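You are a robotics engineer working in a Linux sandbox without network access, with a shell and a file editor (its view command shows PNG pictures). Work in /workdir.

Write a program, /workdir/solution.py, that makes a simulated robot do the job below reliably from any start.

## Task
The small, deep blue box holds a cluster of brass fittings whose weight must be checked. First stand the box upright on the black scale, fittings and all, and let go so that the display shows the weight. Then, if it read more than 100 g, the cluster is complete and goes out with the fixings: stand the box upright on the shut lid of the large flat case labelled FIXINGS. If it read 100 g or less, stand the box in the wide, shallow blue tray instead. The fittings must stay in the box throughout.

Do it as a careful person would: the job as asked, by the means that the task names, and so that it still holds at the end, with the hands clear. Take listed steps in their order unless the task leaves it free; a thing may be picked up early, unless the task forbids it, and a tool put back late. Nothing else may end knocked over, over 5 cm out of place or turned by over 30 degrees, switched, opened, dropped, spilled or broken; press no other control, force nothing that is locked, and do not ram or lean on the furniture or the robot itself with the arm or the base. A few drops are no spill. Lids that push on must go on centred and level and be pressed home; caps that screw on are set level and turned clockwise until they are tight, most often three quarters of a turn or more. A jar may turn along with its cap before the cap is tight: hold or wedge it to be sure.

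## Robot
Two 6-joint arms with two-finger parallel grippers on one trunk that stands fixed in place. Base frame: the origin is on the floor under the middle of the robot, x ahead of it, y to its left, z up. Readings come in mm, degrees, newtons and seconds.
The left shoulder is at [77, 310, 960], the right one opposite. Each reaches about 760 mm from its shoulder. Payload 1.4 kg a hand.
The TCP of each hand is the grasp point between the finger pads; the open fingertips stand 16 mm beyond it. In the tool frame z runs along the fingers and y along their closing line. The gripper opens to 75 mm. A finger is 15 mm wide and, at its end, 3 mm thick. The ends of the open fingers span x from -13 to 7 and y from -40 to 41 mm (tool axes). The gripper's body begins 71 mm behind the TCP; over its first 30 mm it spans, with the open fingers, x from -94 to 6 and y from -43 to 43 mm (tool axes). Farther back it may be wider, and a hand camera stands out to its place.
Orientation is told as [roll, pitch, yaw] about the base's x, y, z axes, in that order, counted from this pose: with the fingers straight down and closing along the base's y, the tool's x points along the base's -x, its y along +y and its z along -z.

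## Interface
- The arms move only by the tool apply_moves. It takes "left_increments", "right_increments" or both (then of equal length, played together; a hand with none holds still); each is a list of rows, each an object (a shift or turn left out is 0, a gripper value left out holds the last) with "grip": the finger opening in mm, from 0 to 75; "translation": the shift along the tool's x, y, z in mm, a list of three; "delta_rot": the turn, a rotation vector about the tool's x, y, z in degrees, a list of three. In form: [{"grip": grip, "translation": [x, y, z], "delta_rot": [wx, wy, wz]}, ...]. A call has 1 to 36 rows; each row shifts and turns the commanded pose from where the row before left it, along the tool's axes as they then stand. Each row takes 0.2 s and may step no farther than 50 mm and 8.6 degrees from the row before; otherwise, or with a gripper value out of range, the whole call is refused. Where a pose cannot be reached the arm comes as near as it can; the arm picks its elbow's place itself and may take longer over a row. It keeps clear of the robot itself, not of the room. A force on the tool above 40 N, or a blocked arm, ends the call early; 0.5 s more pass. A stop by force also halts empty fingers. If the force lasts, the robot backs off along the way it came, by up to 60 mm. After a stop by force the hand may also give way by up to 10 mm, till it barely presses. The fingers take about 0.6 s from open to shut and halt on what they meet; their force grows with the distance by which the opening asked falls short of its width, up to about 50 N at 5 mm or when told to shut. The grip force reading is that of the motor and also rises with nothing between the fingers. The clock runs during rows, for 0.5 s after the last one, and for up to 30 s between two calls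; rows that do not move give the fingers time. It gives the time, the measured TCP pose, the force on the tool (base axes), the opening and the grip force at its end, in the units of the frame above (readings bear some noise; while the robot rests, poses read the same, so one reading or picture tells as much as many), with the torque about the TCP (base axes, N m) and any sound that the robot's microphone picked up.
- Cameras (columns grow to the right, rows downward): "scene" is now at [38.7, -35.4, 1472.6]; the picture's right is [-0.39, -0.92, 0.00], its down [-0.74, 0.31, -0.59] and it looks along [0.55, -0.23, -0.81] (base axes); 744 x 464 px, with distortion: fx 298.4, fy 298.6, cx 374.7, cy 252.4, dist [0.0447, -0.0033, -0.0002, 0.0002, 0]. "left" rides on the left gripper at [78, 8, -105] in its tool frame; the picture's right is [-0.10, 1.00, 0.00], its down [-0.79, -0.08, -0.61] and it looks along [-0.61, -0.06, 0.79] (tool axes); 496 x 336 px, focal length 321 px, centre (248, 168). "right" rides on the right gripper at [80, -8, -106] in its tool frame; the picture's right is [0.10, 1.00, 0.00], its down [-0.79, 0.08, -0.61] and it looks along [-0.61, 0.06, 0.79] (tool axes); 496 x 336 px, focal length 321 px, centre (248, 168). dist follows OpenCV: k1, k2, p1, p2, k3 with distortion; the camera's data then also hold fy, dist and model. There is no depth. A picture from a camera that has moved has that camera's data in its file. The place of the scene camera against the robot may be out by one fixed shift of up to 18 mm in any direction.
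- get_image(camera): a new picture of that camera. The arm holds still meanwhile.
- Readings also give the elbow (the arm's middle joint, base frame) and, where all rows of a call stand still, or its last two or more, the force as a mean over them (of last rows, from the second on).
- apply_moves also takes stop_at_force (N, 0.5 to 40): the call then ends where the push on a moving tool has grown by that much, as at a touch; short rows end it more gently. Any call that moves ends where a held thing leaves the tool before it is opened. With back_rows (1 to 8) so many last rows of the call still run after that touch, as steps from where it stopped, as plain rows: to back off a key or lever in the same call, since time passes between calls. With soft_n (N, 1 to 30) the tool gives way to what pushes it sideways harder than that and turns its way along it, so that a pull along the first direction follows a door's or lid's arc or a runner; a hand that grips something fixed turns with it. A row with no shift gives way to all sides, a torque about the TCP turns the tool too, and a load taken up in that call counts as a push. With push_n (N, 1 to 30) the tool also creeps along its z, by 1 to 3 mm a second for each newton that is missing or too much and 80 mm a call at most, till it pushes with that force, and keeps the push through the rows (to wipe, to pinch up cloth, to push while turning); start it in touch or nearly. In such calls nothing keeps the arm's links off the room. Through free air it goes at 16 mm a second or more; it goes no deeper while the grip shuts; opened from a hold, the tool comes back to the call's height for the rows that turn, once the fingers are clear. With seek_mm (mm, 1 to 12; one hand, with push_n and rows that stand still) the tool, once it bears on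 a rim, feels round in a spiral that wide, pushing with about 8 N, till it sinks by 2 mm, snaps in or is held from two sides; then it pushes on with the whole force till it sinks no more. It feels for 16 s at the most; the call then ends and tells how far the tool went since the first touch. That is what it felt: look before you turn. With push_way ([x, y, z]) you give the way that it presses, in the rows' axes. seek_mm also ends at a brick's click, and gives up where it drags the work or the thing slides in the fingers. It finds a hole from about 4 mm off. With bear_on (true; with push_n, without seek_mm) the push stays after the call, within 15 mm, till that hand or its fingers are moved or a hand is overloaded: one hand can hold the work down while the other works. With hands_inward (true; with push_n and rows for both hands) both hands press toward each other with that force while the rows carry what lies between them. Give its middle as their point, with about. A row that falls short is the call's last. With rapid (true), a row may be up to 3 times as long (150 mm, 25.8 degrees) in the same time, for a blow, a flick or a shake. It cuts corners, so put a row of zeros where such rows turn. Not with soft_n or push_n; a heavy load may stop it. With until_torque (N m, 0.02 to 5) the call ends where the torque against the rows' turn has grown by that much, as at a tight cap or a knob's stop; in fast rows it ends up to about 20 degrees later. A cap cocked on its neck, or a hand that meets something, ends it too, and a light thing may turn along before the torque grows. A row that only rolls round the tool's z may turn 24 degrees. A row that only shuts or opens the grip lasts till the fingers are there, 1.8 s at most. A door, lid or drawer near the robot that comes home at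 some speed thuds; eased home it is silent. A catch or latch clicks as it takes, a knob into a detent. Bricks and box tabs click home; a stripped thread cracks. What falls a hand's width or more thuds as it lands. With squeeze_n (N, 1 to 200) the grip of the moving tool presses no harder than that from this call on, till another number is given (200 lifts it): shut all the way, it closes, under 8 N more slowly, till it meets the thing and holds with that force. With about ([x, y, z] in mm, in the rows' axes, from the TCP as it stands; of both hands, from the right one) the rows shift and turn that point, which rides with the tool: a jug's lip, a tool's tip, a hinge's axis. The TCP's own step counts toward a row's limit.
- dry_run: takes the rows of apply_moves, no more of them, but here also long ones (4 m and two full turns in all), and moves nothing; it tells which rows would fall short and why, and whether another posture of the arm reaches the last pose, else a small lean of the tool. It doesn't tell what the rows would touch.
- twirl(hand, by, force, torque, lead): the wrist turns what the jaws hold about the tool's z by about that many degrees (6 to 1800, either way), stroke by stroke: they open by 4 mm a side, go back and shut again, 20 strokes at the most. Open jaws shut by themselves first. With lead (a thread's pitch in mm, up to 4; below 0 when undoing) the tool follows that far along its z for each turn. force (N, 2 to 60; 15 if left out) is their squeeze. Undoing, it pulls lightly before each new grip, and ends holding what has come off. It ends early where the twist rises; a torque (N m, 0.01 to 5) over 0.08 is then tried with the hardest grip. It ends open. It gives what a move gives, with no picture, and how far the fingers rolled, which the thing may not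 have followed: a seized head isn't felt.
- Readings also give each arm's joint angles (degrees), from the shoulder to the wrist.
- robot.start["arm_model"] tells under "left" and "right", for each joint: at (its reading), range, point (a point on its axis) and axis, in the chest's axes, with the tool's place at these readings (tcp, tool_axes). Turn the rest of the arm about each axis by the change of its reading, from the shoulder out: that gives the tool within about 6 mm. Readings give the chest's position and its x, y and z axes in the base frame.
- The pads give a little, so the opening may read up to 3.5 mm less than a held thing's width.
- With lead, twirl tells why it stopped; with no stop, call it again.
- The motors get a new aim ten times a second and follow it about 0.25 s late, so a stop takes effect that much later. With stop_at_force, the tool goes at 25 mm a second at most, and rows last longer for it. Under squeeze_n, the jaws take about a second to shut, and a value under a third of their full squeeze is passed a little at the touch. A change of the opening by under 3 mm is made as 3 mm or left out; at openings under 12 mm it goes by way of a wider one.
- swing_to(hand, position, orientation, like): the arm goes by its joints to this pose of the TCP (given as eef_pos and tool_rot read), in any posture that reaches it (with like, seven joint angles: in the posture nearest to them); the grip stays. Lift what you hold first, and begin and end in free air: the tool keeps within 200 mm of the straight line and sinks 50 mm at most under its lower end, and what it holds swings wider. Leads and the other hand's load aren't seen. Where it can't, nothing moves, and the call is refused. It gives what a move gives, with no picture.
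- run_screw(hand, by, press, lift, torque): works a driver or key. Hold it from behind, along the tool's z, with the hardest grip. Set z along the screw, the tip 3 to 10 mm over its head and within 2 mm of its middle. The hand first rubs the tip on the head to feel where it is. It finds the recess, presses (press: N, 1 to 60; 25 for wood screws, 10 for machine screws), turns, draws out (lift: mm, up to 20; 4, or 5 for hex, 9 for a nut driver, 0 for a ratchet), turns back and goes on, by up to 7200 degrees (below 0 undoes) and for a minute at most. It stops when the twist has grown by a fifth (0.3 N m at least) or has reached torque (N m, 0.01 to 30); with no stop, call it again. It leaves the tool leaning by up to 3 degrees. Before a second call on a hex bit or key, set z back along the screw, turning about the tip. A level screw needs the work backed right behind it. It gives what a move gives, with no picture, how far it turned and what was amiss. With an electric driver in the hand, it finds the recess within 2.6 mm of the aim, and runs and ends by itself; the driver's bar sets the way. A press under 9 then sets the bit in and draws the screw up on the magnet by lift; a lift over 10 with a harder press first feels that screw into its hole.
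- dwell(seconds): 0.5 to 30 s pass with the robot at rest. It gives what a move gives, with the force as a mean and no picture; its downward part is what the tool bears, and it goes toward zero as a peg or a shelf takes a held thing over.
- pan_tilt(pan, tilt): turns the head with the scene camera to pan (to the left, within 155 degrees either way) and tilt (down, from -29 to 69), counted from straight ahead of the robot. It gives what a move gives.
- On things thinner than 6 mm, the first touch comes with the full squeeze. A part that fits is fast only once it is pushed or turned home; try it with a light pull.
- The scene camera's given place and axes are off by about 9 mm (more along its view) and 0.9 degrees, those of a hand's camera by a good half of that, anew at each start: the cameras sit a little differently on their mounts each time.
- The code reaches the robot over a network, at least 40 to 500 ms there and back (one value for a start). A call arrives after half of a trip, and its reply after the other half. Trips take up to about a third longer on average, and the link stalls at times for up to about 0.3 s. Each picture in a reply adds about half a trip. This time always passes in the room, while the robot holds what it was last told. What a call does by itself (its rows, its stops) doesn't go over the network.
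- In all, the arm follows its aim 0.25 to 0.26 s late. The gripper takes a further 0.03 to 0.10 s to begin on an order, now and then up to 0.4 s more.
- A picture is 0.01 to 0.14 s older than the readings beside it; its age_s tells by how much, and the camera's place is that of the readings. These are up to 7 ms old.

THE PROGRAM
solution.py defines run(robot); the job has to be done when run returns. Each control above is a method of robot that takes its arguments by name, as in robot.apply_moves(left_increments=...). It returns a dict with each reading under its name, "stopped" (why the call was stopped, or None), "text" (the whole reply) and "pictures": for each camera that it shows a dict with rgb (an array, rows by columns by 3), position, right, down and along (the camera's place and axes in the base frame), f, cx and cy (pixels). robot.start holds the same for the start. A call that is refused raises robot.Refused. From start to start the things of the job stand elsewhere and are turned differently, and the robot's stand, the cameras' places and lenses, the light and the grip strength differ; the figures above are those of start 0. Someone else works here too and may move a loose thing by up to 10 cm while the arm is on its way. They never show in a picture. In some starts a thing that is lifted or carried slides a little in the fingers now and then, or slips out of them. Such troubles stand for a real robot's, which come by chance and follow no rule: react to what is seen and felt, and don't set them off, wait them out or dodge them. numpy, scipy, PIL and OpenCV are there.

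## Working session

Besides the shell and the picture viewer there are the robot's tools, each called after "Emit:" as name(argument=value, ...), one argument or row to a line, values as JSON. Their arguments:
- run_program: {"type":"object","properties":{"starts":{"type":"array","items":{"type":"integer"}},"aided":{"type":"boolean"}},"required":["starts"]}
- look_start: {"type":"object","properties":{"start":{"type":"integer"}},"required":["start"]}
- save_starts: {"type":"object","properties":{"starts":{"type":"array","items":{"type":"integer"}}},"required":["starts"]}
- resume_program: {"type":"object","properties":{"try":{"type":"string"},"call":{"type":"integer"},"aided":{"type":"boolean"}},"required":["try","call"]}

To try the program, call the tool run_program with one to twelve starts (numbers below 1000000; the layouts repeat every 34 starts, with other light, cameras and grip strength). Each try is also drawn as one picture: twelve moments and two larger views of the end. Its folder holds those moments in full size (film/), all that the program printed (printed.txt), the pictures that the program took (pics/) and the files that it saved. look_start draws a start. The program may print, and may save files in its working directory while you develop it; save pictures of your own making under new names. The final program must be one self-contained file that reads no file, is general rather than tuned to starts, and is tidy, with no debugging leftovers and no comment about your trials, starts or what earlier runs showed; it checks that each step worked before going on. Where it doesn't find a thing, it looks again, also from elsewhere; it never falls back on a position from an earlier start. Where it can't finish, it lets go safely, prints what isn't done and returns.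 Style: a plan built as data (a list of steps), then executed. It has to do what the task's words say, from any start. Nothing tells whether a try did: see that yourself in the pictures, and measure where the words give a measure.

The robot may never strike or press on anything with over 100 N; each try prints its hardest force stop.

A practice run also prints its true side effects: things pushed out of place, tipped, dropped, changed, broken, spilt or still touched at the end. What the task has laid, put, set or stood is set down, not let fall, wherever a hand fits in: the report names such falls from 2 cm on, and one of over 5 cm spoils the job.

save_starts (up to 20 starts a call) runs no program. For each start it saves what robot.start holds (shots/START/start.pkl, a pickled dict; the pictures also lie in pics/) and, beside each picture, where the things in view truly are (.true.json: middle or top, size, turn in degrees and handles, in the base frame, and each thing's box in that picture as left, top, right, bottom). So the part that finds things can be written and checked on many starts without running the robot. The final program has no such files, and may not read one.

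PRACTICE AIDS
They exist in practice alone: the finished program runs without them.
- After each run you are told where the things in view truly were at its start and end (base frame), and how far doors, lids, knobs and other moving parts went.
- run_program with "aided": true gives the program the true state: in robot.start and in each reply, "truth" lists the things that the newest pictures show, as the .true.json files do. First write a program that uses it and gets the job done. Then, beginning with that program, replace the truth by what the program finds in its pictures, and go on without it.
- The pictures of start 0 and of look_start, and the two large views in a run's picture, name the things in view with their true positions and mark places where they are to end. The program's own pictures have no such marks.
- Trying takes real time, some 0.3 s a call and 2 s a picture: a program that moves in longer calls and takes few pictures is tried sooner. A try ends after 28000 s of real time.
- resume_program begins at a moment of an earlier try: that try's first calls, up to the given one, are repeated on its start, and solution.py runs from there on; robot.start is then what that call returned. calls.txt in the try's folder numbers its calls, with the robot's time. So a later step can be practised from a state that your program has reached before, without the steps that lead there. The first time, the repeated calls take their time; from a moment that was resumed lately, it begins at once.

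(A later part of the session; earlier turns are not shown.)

```bash
cd /workdir; ls; ls src runs; cat src/a_head.py
```

```text
e1.py
e2.py
e3.py
kin.py
lag.py
mk.sh
pics
runs
sheet.py
shots
solution.py
src
start0
t1.py
t2.py
t3.py
t4.py
t5.py
t6.py
t7.py
t8.py
tab.py
v
vis.py
runs:
002_start1
004_start0
005_start0
005_start10
005_start3
005_start5
006_start0

src:
a_head.py
b_vision.py
d_arm.py
z_dev.py
"""Weigh the small blue box on the scale and put it where its weight says.

Lengths are in mm and angles in degrees, in the base frame unless told otherwise.
The head camera finds the things; the hand camera, calibrated on the fingertips,
guides each grasp, watches the box in the fingers and reads the display.
"""
from dataclasses import dataclass, replace

import cv2
import numpy as np
from scipy.ndimage import map_coordinates
from scipy.optimize import least_squares
from scipy.spatial.transform import Rotation

# The bench and the things on it. Rectangles are (x, y, length, width) in the thing's own frame.
BENCH_Z = 735.0
WORK_AREA = (200.0, 1050.0, -600.0, 700.0)
BOX_L, BOX_W, BOX_H = 95.0, 58.0, 70.0
SCALE_L, SCALE_W, SCALE_Z = 170.0, 220.0, BENCH_Z + 18
DISPLAY = (0.0, -89.0, 62.0, 27.0)
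LID_L, LID_W, LID_Z = 412.0, 336.0, BENCH_Z + 70
LABEL = (0.0, -30.0, 130.0, 104.0)
LATCH = (67.0, -177.0, 76.0, 38.0)
LID_PADS = ((168.0, 77.0, 72.0, 160.0), (168.0, -116.0, 72.0, 88.0))
TRAY_L, TRAY_W, TRAY_H = 200.0, 135.0, 38.0
LIMIT_G = 100

# Outline of one open finger as its camera sees it, in tool axes; FINGER[3] is the tip.
FINGER = np.array([[15.7, 52.3, -51.5], [12.4, 42.2, -18.3], [9.4, 39.4, 12.5], [8.5, 37.5, 13.5],
                   [0, 37.5, 13.7], [-4.6, 37.5, 12.5], [-18, 37.5, -5], [-28, 37.5, -19]])
OPEN = 75.0
UP = np.array([0.0, 0.0, 1.0])
FINGERS_DOWN = np.diag([-1.0, 1.0, -1.0])


class Failed(Exception):
    """A step could not be done."""


# ---------------------------------------------------------------- geometry

def turn(rotvec):
    return Rotation.from_rotvec(rotvec, degrees=True).as_matrix()


def rotvec_of(matrix):
    return Rotation.from_matrix(matrix).as_rotvec(degrees=True)


def tool_axes(azimuth, tilt):
    """Fingers leaning from straight down towards the azimuth, closing horizontally."""
    return turn([0, 0, azimuth]) @ turn([0, -tilt, 0]) @ FINGERS_DOWN


def heading(azimuth):
    return np.array([np.cos(np.radians(azimuth)), np.sin(np.radians(azimuth)), 0.0])


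def azimuth_of(vector):
    return float(np.degrees(np.arctan2(vector[1], vector[0])))


def wrap(angle, period=360.0):
    return (angle + period / 2) % period - period / 2


def rounded_rect(length, width, radius):
    arc = np.linspace(0, np.pi / 2, 4)
    return np.vstack([np.c_[sx * (length / 2 - radius) + radius * np.cos(arc + k * np.pi / 2),
                            sy * (width / 2 - radius) + radius * np.sin(arc + k * np.pi / 2)]
                      for k, (sx, sy) in enumerate(((1, 1), (-1, 1), (-1, -1), (1, -1)))])


def ring(length, width, radius, z):
    outline = rounded_rect(length, width, radius)
    return np.c_[outline, np.full(len(outline), z)]


def prism(length, width, height, radius):
    return np.vstack([ring(length, width, radius, 0), ring(length, width, radius, height)])


BOX_SHAPE = prism(BOX_L, BOX_W, BOX_H, 4)
BOX_MOUTH = ring(BOX_L - 5, BOX_W - 5, 3, BOX_H)
TRAY_SHAPE = prism(TRAY_L, TRAY_W, TRAY_H, 10)


@dataclass
class Pose:
    """A frame: its origin and its axes (columns)."""
    at: np.ndarray
    axes: np.ndarray

    @staticmethod
    def upright(at, yaw):
        return Pose(np.array(at, float), turn([0, 0, yaw]))

    @property
    def yaw(self):
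        return azimuth_of(self.axes[:, 0])

    def place(self, points):
        return np.asarray(points, float) @ self.axes.T + self.at

    def local(self, points):
        return (np.asarray(points, float) - self.at) @ self.axes

    def inverse(self):
        return Pose(-self.at @ self.axes, self.axes.T)

    def shifted(self, shift):
        return Pose(self.at + shift, self.axes)

    def __matmul__(self, other):
        return Pose(self.place(other.at), self.axes @ other.axes)


@dataclass
class View:
    """A picture with the pose and lens of its camera."""
    rgb: np.ndarray
    pose: Pose
    matrix: np.ndarray
    dist: np.ndarray

    @staticmethod
    def of(picture):
        axes = Rotation.from_matrix(np.array([picture[k] for k in ("right", "down", "along")], float).T)
        matrix = np.array([[picture["f"], 0, picture["cx"] - 0.5],
                           [0, picture.get("fy", picture["f"]), picture["cy"] - 0.5], [0, 0, 1]])
        return View(np.asarray(picture["rgb"]), Pose(np.array(picture["position"], float), axes.as_matrix()),
                    matrix, np.array(picture.get("dist", np.zeros(5)), float))

    def project(self, points):
        local = self.pose.local(points)
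        xy = local[..., :2] / np.maximum(local[..., 2:], 1.0)
        r2 = np.minimum((xy ** 2).sum(-1, keepdims=True), 4)
        xy = xy * (1 + self.dist[0] * r2 + self.dist[1] * r2 ** 2 + self.dist[4] * r2 ** 3)
        return xy * np.diag(self.matrix)[:2] + self.matrix[:2, 2]

    def rays(self, pixels):
        xy = cv2.undistortPoints(np.asarray(pixels, float).reshape(-1, 1, 2), self.matrix, self.dist)[:, 0]
        return np.c_[xy, np.ones(len(xy))] @ self.pose.axes.T

    def on_level(self, pixels, z):
        rays = self.rays(pixels)
        return self.pose.at + rays * ((z - self.pose.at[2]) / np.minimum(rays[:, 2:], -1e-3))

    def flatten(self, image, frame, xs, ys, interpolation=cv2.INTER_LINEAR):
        """The image as it lies on the grid xs by ys in the frame's plane."""
        x, y = np.meshgrid(xs, ys)
        pixels = self.project(frame.place(np.dstack([x, y, 0 * x]))).astype(np.float32)
        return cv2.remap(image, pixels[..., 0], pixels[..., 1], interpolation)
```

```bash
cd /workdir; cat src/b_vision.py
```

```text
# ---------------------------------------------------------------- finding things

def balanced(rgb, blur):
    """The picture, smoothed and freed of its colour cast; most of the room is grey."""
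    image = cv2.GaussianBlur(rgb.astype(np.float32), (0, 0), blur)
    sample = image[::4, ::4].reshape(-1, 3) + 1
    sample = sample[(sample.min(1) > 25) & (sample.max(1) < 240) & (sample.max(1) < 1.5 * sample.min(1))]
    if len(sample) > 200:
        image /= np.median(sample / sample.mean(1, keepdims=True), axis=0).astype(np.float32)
    return image


def blueness(rgb):
    """From 0 (not blue) to 1 (surely blue)."""
    image = balanced(rgb, 0.8)
    red, green, blue = cv2.split(image)
    strength = np.minimum(blue - red, 2.5 * (blue - green)) / (blue + red + 14)
    return np.clip((strength - 0.12) / 0.16, 0, 1)


def hull_of(pixels):
    return pixels[cv2.convexHull(pixels.astype(np.float32), returnPoints=False)[:, 0]]


def along_line(pixels, step, closed=True):
    """Evenly spaced points on a polyline, with their normals (outward on a hull)."""
    start, end = (pixels, np.roll(pixels, -1, 0)) if closed else (pixels[:-1], pixels[1:])
    lengths = np.linalg.norm(end - start, axis=1) + 1e-9
    marks = np.r_[0, np.cumsum(lengths)]
    stations = np.linspace(0, marks[-1], int(min(marks[-1] / step, 600)) + 3)[1:-1]
    i = np.searchsorted(marks, stations) - 1
    tangents = (end - start)[i] / lengths[i, None]
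    return start[i] + tangents * (stations - marks[i])[:, None], np.c_[tangents[:, 1], -tangents[:, 0]]


def outside_hull(pixels, points):
    """Signed distance of points from the convex hull of pixels."""
    hull = hull_of(pixels)
    edges = np.roll(hull, -1, 0) - hull
    normals = np.c_[edges[:, 1], -edges[:, 0]] / (np.linalg.norm(edges, axis=1, keepdims=True) + 1e-9)
    return (points @ normals.T - (hull * normals).sum(1)).max(1)


def filled(size, pixels):
    mask = np.zeros(size, np.uint8)
    cv2.fillConvexPoly(mask, np.round(np.clip(hull_of(pixels), -4000, 4000) * 8).astype(np.int32), 1, shift=3)
    return mask


def edges_near(field, pixels, reach, sign=1, hidden=None):
    """Where the field falls (sign -1: rises) outward across the hull, and how many places were tried."""
    points, normals = along_line(hull_of(pixels), 3)
    offsets = np.arange(-reach - 1, reach + 1.01, 0.5)
    probes = points[:, None] + normals[:, None] * offsets[:, None]
    tried = ((probes > 0) & (probes < np.array(field.shape[::-1]) - 1)).all((1, 2))
    if hidden is not None:
        tried &= map_coordinates(hidden, [points[:, 1], points[:, 0]], order=0) == 0
    profile = sign * map_coordinates(field, [probes[..., 1], probes[..., 0]], order=1, mode="nearest")
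    fall = profile[:, :-4] - profile[:, 4:]
    found = tried & (fall.max(1) > 7)
    return (points + normals * offsets[2:-2][fall.argmax(1), None])[found], int(tried.sum())


def match_blue(view, blue, shape, mouth, near, yaws, radius, hidden=None):
    """Best upright place of a blue, open-topped shape within radius (mm) of near: (score, pose)."""
    evidence = (2 * blue - 1) * (1 if hidden is None else 1 - hidden)
    middle = np.array(near, float) + UP * shape[:, 2].max() / 2
    depth = max(view.pose.local(middle)[2], 60.0)
    zoom = min(1.0, 0.5 * depth / view.matrix[0, 0])
    evidence = cv2.resize(evidence.astype(np.float32), None, fx=zoom, fy=zoom, interpolation=cv2.INTER_AREA)
    pixels_per_mm = zoom * view.matrix[0, 0] / depth
    span = int(np.linalg.norm(shape, axis=1).max() * pixels_per_mm * 1.5) + 8
    reach = int(radius * pixels_per_mm) + 2
    centre = view.project(middle)
    corner = np.round((centre + 0.5) * zoom - 0.5) - span
    size = (2 * span + 1, 2 * span + 1)
    window = cv2.warpAffine(evidence, np.c_[np.eye(2), reach - corner], (size[0] + 2 * reach,) * 2)
    kernel = cv2.getStructuringElement(cv2.MORPH_ELLIPSE, (2 * int(7 * pixels_per_mm + 1) + 1,) * 2)
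    best = (-1.0, None, 0.0)
    for yaw in yaws:
        pose = Pose.upright(near, yaw)
        body, hole = (filled(size, (view.project(pose.place(part)) + 0.5) * zoom - 0.5 - corner).astype(np.float32)
                      for part in (shape, mouth))
        halo, walls = cv2.dilate(body, kernel) - body, body * (1 - 0.8 * hole)
        template = walls / max(walls.sum(), 1) - halo / max(halo.sum(), 1)
        _, score, _, spot = cv2.minMaxLoc(cv2.matchTemplate(window, template, cv2.TM_CCORR))
        if score / 2 > best[0]:
            best = (score / 2, centre + (np.array(spot) - reach) / zoom, yaw)
    score, pixel, yaw = best
    return score, Pose.upright(np.r_[view.on_level(pixel, middle[2])[0, :2], near[2]], yaw)


def fit_box(view, model, spreads, reaches, hidden=None):
    """Fit the box's outline and mouth to the picture's blue edges.

    model(x) gives the box's pose for parameters x, each of which may stray from 0 by about its spread.
    Returns x and the share of the visible outline that lies on an edge.
    """
    image = balanced(view.rgb, 0.7)
    field = image[..., 2] - image[..., 0]
    x, share = np.zeros(len(spreads)), 0.0
    for reach in reaches:
        outline, tried = edges_near(field, view.project(model(x).place(BOX_SHAPE)), reach, 1, hidden)
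        mouth = edges_near(field, view.project(model(x).place(BOX_MOUTH)), reach, -1, hidden)[0]
        if len(outline) < 12:
            return x, 0.0
        weight, slack = 6 / np.sqrt(len(outline)), max(1.0, reach / 3)

        def misfit(x):
            pose = model(x)
            gaps = np.r_[outside_hull(view.project(pose.place(BOX_SHAPE)), outline),
                         outside_hull(view.project(pose.place(BOX_MOUTH)), mouth)] / slack
            gaps = np.sign(gaps) * np.sqrt(np.log1p(gaps ** 2))
            gaps[len(outline):] *= 0.3
            return np.r_[weight * gaps, x / spreads]

        x = least_squares(misfit, x, x_scale=spreads, diff_step=None, max_nfev=15).x
        share = np.sum(np.abs(outside_hull(view.project(model(x).place(BOX_SHAPE)), outline)) < 2) / tried
    return x, share


def in_work_area(point):
    return WORK_AREA[0] < point[0] < WORK_AREA[1] and WORK_AREA[2] < point[1] < WORK_AREA[3]


def blue_spots(view, blue, z):
    """Places at height z where sizeable blue patches lie."""
    count, _, stats, centres = cv2.connectedComponentsWithStats((blue > 0.5).astype(np.uint8))
    spots = [view.on_level(centres[i], z)[0] for i in range(1, count) if stats[i, cv2.CC_STAT_AREA] > 60]
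    return [spot for spot in spots if in_work_area(spot)]


def find_box(view, level):
    """The box in a head picture; level(point) gives the height that a thing there stands on."""
    blue = blueness(view.rgb)
    best = None
    for spot in blue_spots(view, blue, BENCH_Z + BOX_H / 2):
        pose = Pose.upright(spot, 0)
        for radius in (150, 25):
            near = np.r_[pose.at[:2], level(pose.at)]
            score, pose = match_blue(view, blue, BOX_SHAPE, BOX_MOUTH, near, np.arange(0, 180, 10), radius)

        def model(x):
            return Pose.upright(pose.at + [x[0], x[1], x[2]], pose.yaw + x[3])

        x, share = fit_box(view, model, np.array([20, 20, 0.1, 20.0]), (3, 2, 2))
        if score > 0.55 and share > 0.55 and (best is None or score + share > best[0]):
            best = (score + share, model(x))


def find_tray(view):
    blue = blueness(view.rgb)
    best = (0.7, None)
    for spot in blue_spots(view, blue, BENCH_Z + TRAY_H / 2):
        pose = Pose.upright(np.r_[spot[:2], BENCH_Z], 0)
        for radius in (100, 20):
            score, pose = match_blue(view, blue, TRAY_SHAPE, TRAY_SHAPE / 100, pose.at, np.arange(0, 180, 4), radius)
        best = max(best, (score, pose), key=lambda found: found[0])
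    return best[1]


def match_flat(view, fields, z, rate, near=None):
    """Best pose of a flat pattern at height z: (score, pose).

    rate(mean) scores every place at once; mean(name, rect) averages a field over a rectangle of the pattern.
    """
    def search(centre, half, step, yaws):
        grid = np.arange(-half, half + step / 2, step)
        flat = view.flatten(np.dstack(list(fields.values())), Pose.upright(centre, 0), grid, grid)
        middle, size = (len(grid) - 1) / 2, (len(grid),) * 2
        best = (-np.inf, None)
        for yaw in yaws:
            turned = cv2.warpAffine(flat, cv2.getRotationMatrix2D((middle, middle), float(yaw), 1), size)
            layers = dict(zip(fields, cv2.split(turned)))

            def mean(name, rect):
                window = tuple(2 * int(side / step / 2) + 1 for side in rect[2:])
                shift = np.array([[1, 0, -rect[0] / step], [0, 1, -rect[1] / step]])
                return cv2.warpAffine(cv2.blur(layers[name], window), shift, size)

            _, score, _, (column, row) = cv2.minMaxLoc(rate(mean))
            if score > best[0]:
                best = (score, Pose.upright(Pose.upright(centre, yaw).place([grid[column], grid[row], 0]), yaw))
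        return best

    if near is None:
        centre, half = np.array([np.mean(WORK_AREA[:2]), np.mean(WORK_AREA[2:]), z]), 750
    else:
        centre, half = np.r_[near[:2], z], 400
    _, rough = search(centre, half, 6, np.arange(0, 360, 6))
    return search(rough.at, 260, 2, rough.yaw + np.arange(-6, 6.1, 1.5))


def shade_fields(view):
    """Per-pixel cues, judged against the typical brightness of the work area."""
    image = balanced(view.rgb, 0.6)
    grey = image.mean(2)
    area = view.flatten(grey, Pose.upright([0, 0, BENCH_Z], 0), np.arange(400, 900, 10), np.arange(-300, 400, 10))
    shade = np.log((grey + 5) / (np.median(area[area > 0]) + 5)) if area.any() else 0 * grey
    known = 1 - cv2.dilate(blueness(view.rgb), np.ones((3, 3)))
    yellow = (np.minimum(image[..., 0], 1.3 * image[..., 1]) - image[..., 2]) / (image[..., 0] + 15)
    return {"shade": shade, "dark": np.clip(-(shade + 0.65) / 0.3, -1, 1) * known,
            "yellow": np.clip((yellow - 0.45) / 0.2, 0, 1)}


def find_scale(view, near=None):
    """The scale's top: a black plate with a pale display at one end and a maker's name at the other."""
    def rate(mean):
        sides = [(s * (SCALE_L / 2 + 12), 0, 14, SCALE_W - 40) for s in (-1, 1)]
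        ends = [(0, s * (SCALE_W / 2 + 12), SCALE_L - 40, 14) for s in (-1, 1)]
        border = sum(mean("dark", rect) for rect in sides + ends) / 4
        plate = mean("dark", (0, 5, SCALE_L - 6, SCALE_W - 70))
        corners = sum(mean("dark", (s * 58, t * 88, 40, 34)) for s in (-1, 1) for t in (-1, 1)) / 4
        return 0.35 * plate + 0.2 * corners - 0.3 * border - 0.15 * mean("dark", DISPLAY)

    score, pose = match_flat(view, shade_fields(view), SCALE_Z, rate, near)
    return pose if score > 0.6 else None


def find_lid(view, near=None):
    """The case's lid: a white, lettered label, a yellow latch and two dark pads."""
    def rate(mean):
        x, y, length, width = LABEL
        paper = mean("shade", (x, y - 20, length - 8, width - 48))
        around = [(x - length / 2 - 10, y, 14, width), (x + length / 2 + 10, y, 14, width),
                  (x, y - width / 2 - 10, length, 14), (x, y + width / 2 + 10, length, 14)]
        label = sum(np.clip(paper - mean("shade", rect), -0.3, 0.3) for rect in around) / 1.2
        pads = sum(np.clip(paper - mean("shade", rect), 0, 1) for rect in LID_PADS) / 2
        return 0.5 * label + 0.35 * mean("yellow", LATCH) + 0.15 * pads

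    score, pose = match_flat(view, shade_fields(view), LID_Z, rate, near)
    return pose if score > 0.55 else None


def fingertip_shift(views):
    """How far the hand camera truly sits from its given place, from the open fingers in its pictures.

    The views are in tool axes. Returns the shift and how well the fingers matched (0 to 1).
    """
    directions = []
    for view in views:
        image = cv2.GaussianBlur(np.sqrt(view.rgb.astype(np.float32) + 4), (0, 0), 0.9)
        gx, gy = cv2.Sobel(image, -1, 1, 0) / 8, cv2.Sobel(image, -1, 0, 1) / 8
        xx, xy, yy = (gx * gx).mean(2), (gx * gy).mean(2), (gy * gy).mean(2)
        directions.append(np.array([xx - yy, 2 * xy]) / (xx + yy + 0.015))
    directions = np.mean(directions, axis=0)
    tips = np.array([FINGER[3] * [1, side, 1] for side in (-1, 1)])

    def camera(shift):
        return replace(views[0], pose=views[0].pose.shifted(shift))

    shift = np.zeros(3)
    for reach in (48, 6, 3):
        seen, scores = [], []
        for side in (-1, 1):
            outline = camera(shift).project(FINGER * [1, side, 1])
            points, normals = along_line(outline, 2, closed=False)
            weights = 1 / (1 + np.linalg.norm(points - outline[3], axis=1) / 40)
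            votes = sum(weight * factor * cv2.getRectSubPix(layer, (2 * reach + 1,) * 2, tuple(point))
                        for point, (nx, ny), weight in zip(points, normals, weights / weights.sum())
                        for layer, factor in zip(directions, (nx * nx - ny * ny, 2 * nx * ny)))
            _, score, _, spot = cv2.minMaxLoc(votes)
            seen.append(outline[3] + spot - reach)
            scores.append(score)
        shift = least_squares(lambda s: (camera(s).project(tips) - seen).ravel(), shift).x
    return shift, min(scores)
```

```bash
cd /workdir; cat src/d_arm.py; cat e3.py; cat src/z_dev.py; cat lag.py sheet.py
```

```text
# ---------------------------------------------------------------- the arm

class Kinematics:
    """One arm's joints, for telling which poses it reaches."""

    def __init__(self, start, side):
        model = start["arm_model"][side]
        used = [low < high for low, high in model["range"]]
        chest = Pose(np.array(start["chest position"], float), np.array(start["chest axes"], float).T)
        self.zero, self.range = np.array(model["at"])[used], np.array(model["range"])[used]
        self.points = chest.place(np.array(model["point"])[used])
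        self.axes = np.array(model["axis"])[used] @ chest.axes.T
        self.axes /= np.linalg.norm(self.axes, axis=1, keepdims=True)
        self.tool = chest @ Pose(np.array(model["tcp"]), Rotation.from_matrix(np.array(model["tool_axes"]).T).as_matrix())
        self.base = self.points[0]
        self.range = self.range + [3, -3]
        self.range[2, 0] = 30  # the elbow stays a little bent

    def forward(self, angles):
        frame, points, axes = Pose(np.zeros(3), np.eye(3)), [], []
        for rotation, point, axis in zip(turn(self.axes * (angles - self.zero)[:, None]), self.points, self.axes):
            points.append(frame.place(point))
            axes.append(frame.axes @ axis)
            frame = frame @ Pose(point - rotation @ point, rotation)
        return frame @ self.tool, np.array(points), np.array(axes)

    def reaches(self, pose):
        angles = np.array([azimuth_of(pose.at - self.base) * self.axes[0, 2], 45, 75, 35, 90, 0])
        for _ in range(25):
            tool, points, axes = self.forward(angles)
            error = np.r_[pose.at - tool.at, 200 * np.radians(rotvec_of(pose.axes @ tool.axes.T))]
            if np.linalg.norm(error) < 0.7:
                return True
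            jacobian = np.vstack([np.cross(axes, tool.at - points).T, 200 * axes.T])
            step = np.linalg.solve(jacobian.T @ jacobian + 50 * np.eye(6), jacobian.T @ error)
            angles = np.clip(angles + np.degrees(step) * min(1, 0.5 / np.abs(step).max()), *self.range.T)
        return False


class Hand:
    """One arm with its gripper and camera. Its poses are corrected by what its camera has shown."""

    def __init__(self, robot, side):
        self.robot, self.side = robot, side
        self.kinematics = Kinematics(robot.start, side)
        self.reply = robot.start
        self.lean = np.eye(3)  # true tool axes in the axes that are read
        self.lean_spread = 3.5
        self.camera_shift = np.zeros(3)

    def reading(self, name):
        return self.reply[f"{self.side}_{name}"]

    @property
    def read_pose(self):
        axes = Rotation.from_euler("xyz", self.reading("tool_rot"), degrees=True).as_matrix() @ FINGERS_DOWN
        return Pose(np.array(self.reading("eef_pos"), float), axes)

    @property
    def pose(self):
        return Pose(self.read_pose.at, self.read_pose.axes @ self.lean)

    def as_read(self, pose):
        return Pose(pose.at, pose.axes @ self.lean.T)

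    def reaches(self, pose):
        return self.kinematics.reaches(self.as_read(pose))

    def bearing(self, point):
        return azimuth_of(point - self.kinematics.base)

    def send(self, rows, **options):
        """Play the rows; True if nothing stopped them."""
        for first in range(0, len(rows), 36):
            self.reply = self.robot.apply_moves(**{f"{self.side}_increments": rows[first:first + 36]}, **options)
            if self.reply["stopped"]:
                return False
        return True

    def glide(self, *waypoints, speed=200.0, **options):
        """Straight moves through the waypoints, easing in and out; speed in mm a second."""
        rows, here = [], self.read_pose
        for waypoint in map(self.as_read, waypoints):
            origin, shift, spin = here, waypoint.at - here.at, rotvec_of(waypoint.axes @ here.axes.T)
            count = int(1.5 * max(np.linalg.norm(shift) / (0.2 * speed), np.linalg.norm(spin) / 8)) + 1
            for t in np.arange(1, count + 1) / count:
                part = t * t * (3 - 2 * t)
                there = Pose(origin.at + part * shift, turn(part * spin) @ origin.axes)
                rows.append({"translation": here.local(there.at).tolist(),
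                             "delta_rot": rotvec_of(here.axes.T @ there.axes).tolist()})
                here = there
        return self.send(rows, **options)

    def settle(self, pose, tolerance):
        """Take up what the soft joints fell short by."""
        for _ in range(3):
            if np.linalg.norm(pose.at - self.pose.at) < tolerance or not self.glide(pose):
                break

    def grip(self, opening):
        self.send([{"grip": opening}, {}])

    def picture(self):
        """A new picture, with the camera's pose in tool axes."""
        self.reply = self.robot.dwell(seconds=0.5)
        view = View.of(self.robot.get_image(camera=self.side)["pictures"][self.side])
        return replace(view, pose=(self.read_pose.inverse() @ view.pose).shifted(self.camera_shift))

    def hidden(self, view):
        """The part of a picture (in tool axes) that the gripper covers."""
        size = view.rgb.shape[:2]
        mask = np.zeros(size, np.uint8)
        finger = np.vstack([FINGER, [17, 60, -66], [-45, 37.5, -45]]) - [0, (OPEN - self.reading("grip_width")) / 2, 0]
        for side in (-1, 1):
            outline = view.project(finger[[-2, *range(len(FINGER)), -1]] * [1, side, 1])
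            cv2.fillPoly(mask, [np.round(outline).astype(np.int32)], 1)
        mask[int(0.78 * size[0]):] = 1
        return cv2.dilate(mask, np.ones((7, 7), np.uint8))

def see_box(hand,guess,radius,yaw_spread):
    own=hand.picture(); tool=hand.pose; hidden=hand.hidden(own)
    view=replace(own,pose=tool@own.pose)
    pose=guess
    if radius:
        blue=blueness(view.rgb)
        for r in (radius,15):
            score,pose=match_blue(view,blue,BOX_SHAPE,BOX_MOUTH,pose.at,guess.yaw+np.arange(-90,90,5),r,hidden)
        dbg('coarse',score,pose.at,pose.yaw)
    dy=wrap(guess.yaw-pose.yaw,180)
    def world(x): return Pose.upright(pose.at+x[:3],pose.yaw+dy+x[3])
    def model(x): return Pose(tool.at,tool.axes@turn(x[4:])).inverse()@world(x)
    x,share=fit_box(own,model,np.array([20,20,5,yaw_spread]+[hand.lean_spread]*3,float),(14,7,3,3),hidden)
    hand.lean=hand.lean@turn(x[4:]); hand.lean_spread=1.5
    dbg('box',world(x).at,round(world(x).yaw,1),'share',round(share,2),'lean',rotvec_of(hand.lean))
    return world(x)
def in_hand(hand,held):
    own=hand.picture()
    def model(x): return Pose(x[:3],turn(x[3:]))@held
    x,share=fit_box(own,model,np.array([6,2,6,2,6,2.]),(20,10,4,3),hand.hidden(own))
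    dbg('inhand',x,round(share,2),'width',hand.reading('grip_width'),'box world',(hand.pose@model(x)).at,rotvec_of((hand.pose@model(x)).axes))
    return model(x)
def run(robot):
    L,R=Hand(robot,'left'),Hand(robot,'right')
    def truth(r,n='junction box'): return [(t['centre'],t.get('yaw'),t.get('tilt')) for t in r.get('truth',[]) if t['name']==n]
    def head():
        r=robot.get_image(camera='scene'); dbg('truth',truth(r)); return View.of(r['pictures']['scene'])
    v0=L.picture()
    R.glide(Pose(np.array([200,-560,1000.]),tool_axes(-60,0)),speed=240)
    L.glide(Pose(np.array([260,500,1000.]),tool_axes(40,0)),speed=240)
    robot.pan_tilt(pan=5,tilt=54)
    L.camera_shift,q=fingertip_shift([v0,L.picture()]); dbg('shift',L.camera_shift,q)
    v=head(); hb=find_box(v,lambda p:BENCH_Z); sc=find_scale(v); lid=find_lid(v)
    def pick(box,tilt,off):
        az=L.bearing(box.at); az+=wrap(box.yaw-az,180); box=Pose.upright(box.at,az)
        for back in range(30,200,10):
            A=Pose(box.at+UP*(BOX_H+85)-back*heading(az),tool_axes(az,15))
            if L.reaches(A): break
        L.glide(A); box=see_box(L,box,130,2.5)
        for k in range(2):
            G=Pose(box.place([-off,0,BOX_H-15]),tool_axes(box.yaw,tilt))
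            H=G.shifted(UP*45); dbg('reach',L.reaches(G),L.reaches(H))
            L.glide(H,speed=120); L.settle(H,2); box=see_box(L,box,0,1.5)
        G=Pose(box.place([-off,0,BOX_H-15]),tool_axes(box.yaw,tilt))
        L.glide(G,speed=60); dbg('at',L.pose.at-G.at,L.reading('contact_force'))
        held=in_hand(L,L.pose.inverse()@box)
        L.grip(0); dbg('grip',L.reading('grip_width'),L.reading('grasp_force'))
        held=in_hand(L,held)
        L.glide(L.pose.shifted(UP*45),speed=80); held=in_hand(L,held); head()
        return box,held
    def place(goal,held,clear):
        T=goal@held.inverse(); dbg('reach',L.reaches(T),L.reaches(T.shifted(UP*clear)))
        up=Pose(np.r_[L.pose.at[:2],T.at[2]+clear],L.pose.axes)
        L.glide(up,T.shifted(UP*clear),speed=120); held=in_hand(L,held); head()
        T=goal@held.inverse()
        for dz in (12,9,6,3,0,-3,-6,-9,-12):
            L.send([{'translation':(L.read_pose.axes.T@(-UP*(3 if dz<12 else L.pose.at[2]-T.at[2]-12))).tolist()},{},{}])
            dbg('land',dz,L.pose.at-T.at,L.reading('mean force'),truth(L.reply))
        in_hand(L,held); head()
        L.grip(OPEN); dbg('open',L.pose.at-T.at)
        L.glide(L.pose.shifted(UP*70),speed=80)
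    box,held=pick(hb,45,0); d=box.at-hb.at; dbg('delta',d)
    az=L.bearing(sc.at); goal=Pose.upright(sc.at+d-15*heading(az),az)
    place(goal,held,25)
    base=L.kinematics.base
    for da,yaw,r,z in ((0,0,500,930),(-18,35,480,930),(18,-35,480,930)):
        L.glide(Pose(np.r_[(base+r*heading(az+da))[:2],z],tool_axes(az+yaw,15))); L.picture()
    head()
    box,held=pick(goal,62,5)
    tgt=lid.place([0,-30,0])+d; az=L.bearing(tgt)
    for back in range(0,200,4):
        goal=Pose.upright(tgt-back*heading(az),az)
        if L.reaches((goal@held.inverse()).shifted(UP*25)): break
    dbg('goal',goal.at,lid.local(goal.at-d))
    place(goal,held,25)
    L.glide(Pose(np.array([400,300,1000.]),tool_axes(0,15))); head()


import pickle as _pickle
_run = run
class _Proxy:
    def __init__(s, r): s._r = r; s.start = r.start; s.Refused = r.Refused; s.log = [('start', {}, r.start)]
    def __getattr__(s, n):
        f = getattr(s._r, n)
        def g(**k):
            out = f(**k); s.log.append((n, k, out)); return out
        return g
def run(robot):
    import builtins, io
    p = _Proxy(robot); buf = io.StringIO()
    globals()['dbg'] = lambda *a: builtins.print(len(p.log) - 1, *a, file=buf)
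    np.set_printoptions(precision=1, suppress=True, linewidth=170)
    try: _run(p)
    finally:
        _pickle.dump(p.log, open('log.pkl', 'wb')); open('dbg.txt', 'w').write(buf.getvalue())
import pickle,sys
exec(open('src/a_head.py').read())
np.set_printoptions(precision=1,suppress=True,linewidth=170)
log=pickle.load(open(sys.argv[1]+'/log.pkl','rb'))
def rp(r): return Pose(np.array(r['left_eef_pos']),Rotation.from_euler('xyz',r['left_tool_rot'],degrees=True).as_matrix()@FINGERS_DOWN)
C=rp(log[0][2])
for i,(n,k,r) in enumerate(log):
    if 'left_increments' in k:
        c0=C.at.copy()
        for row in k['left_increments']: C=C@Pose(np.array(row.get('translation',[0,0,0.])),turn(row.get('delta_rot',[0,0,0])))
        m=rp(r); print(i,len(k['left_increments']),'move',C.at-c0,'lag',m.at-C.at,'rot',rotvec_of(m.axes@C.axes.T),'w',r['left_grip_width'],'F',r['left_contact_force'],'q4',r['left_joint angles'][3],r['stopped'] or '')
    elif n=='dwell': print(i,'      dwell lag',rp(r).at-C.at)
import cv2,sys,numpy as np
def sheet(files,out,cols=2,scale=1.0):
    ims=[]
    for f in files:
        im=cv2.imread(f)
        if scale!=1: im=cv2.resize(im,None,fx=scale,fy=scale,interpolation=cv2.INTER_CUBIC if scale>1 else cv2.INTER_AREA)
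        cv2.putText(im,f[-40:],(4,14),0,0.45,(0,255,255),1)
        ims.append(im)
    h=max(i.shape[0] for i in ims);w=max(i.shape[1] for i in ims)
    rows=(len(ims)+cols-1)//cols
    S=np.zeros((rows*h,cols*w,3),np.uint8)
    for k,i in enumerate(ims):
        S[k//cols*h:k//cols*h+i.shape[0],k%cols*w:k%cols*w+i.shape[1]]=i
    cv2.imwrite(out,S)
if __name__=='__main__':
    sheet(sys.argv[4:],sys.argv[1],int(sys.argv[2]),float(sys.argv[3]))
```

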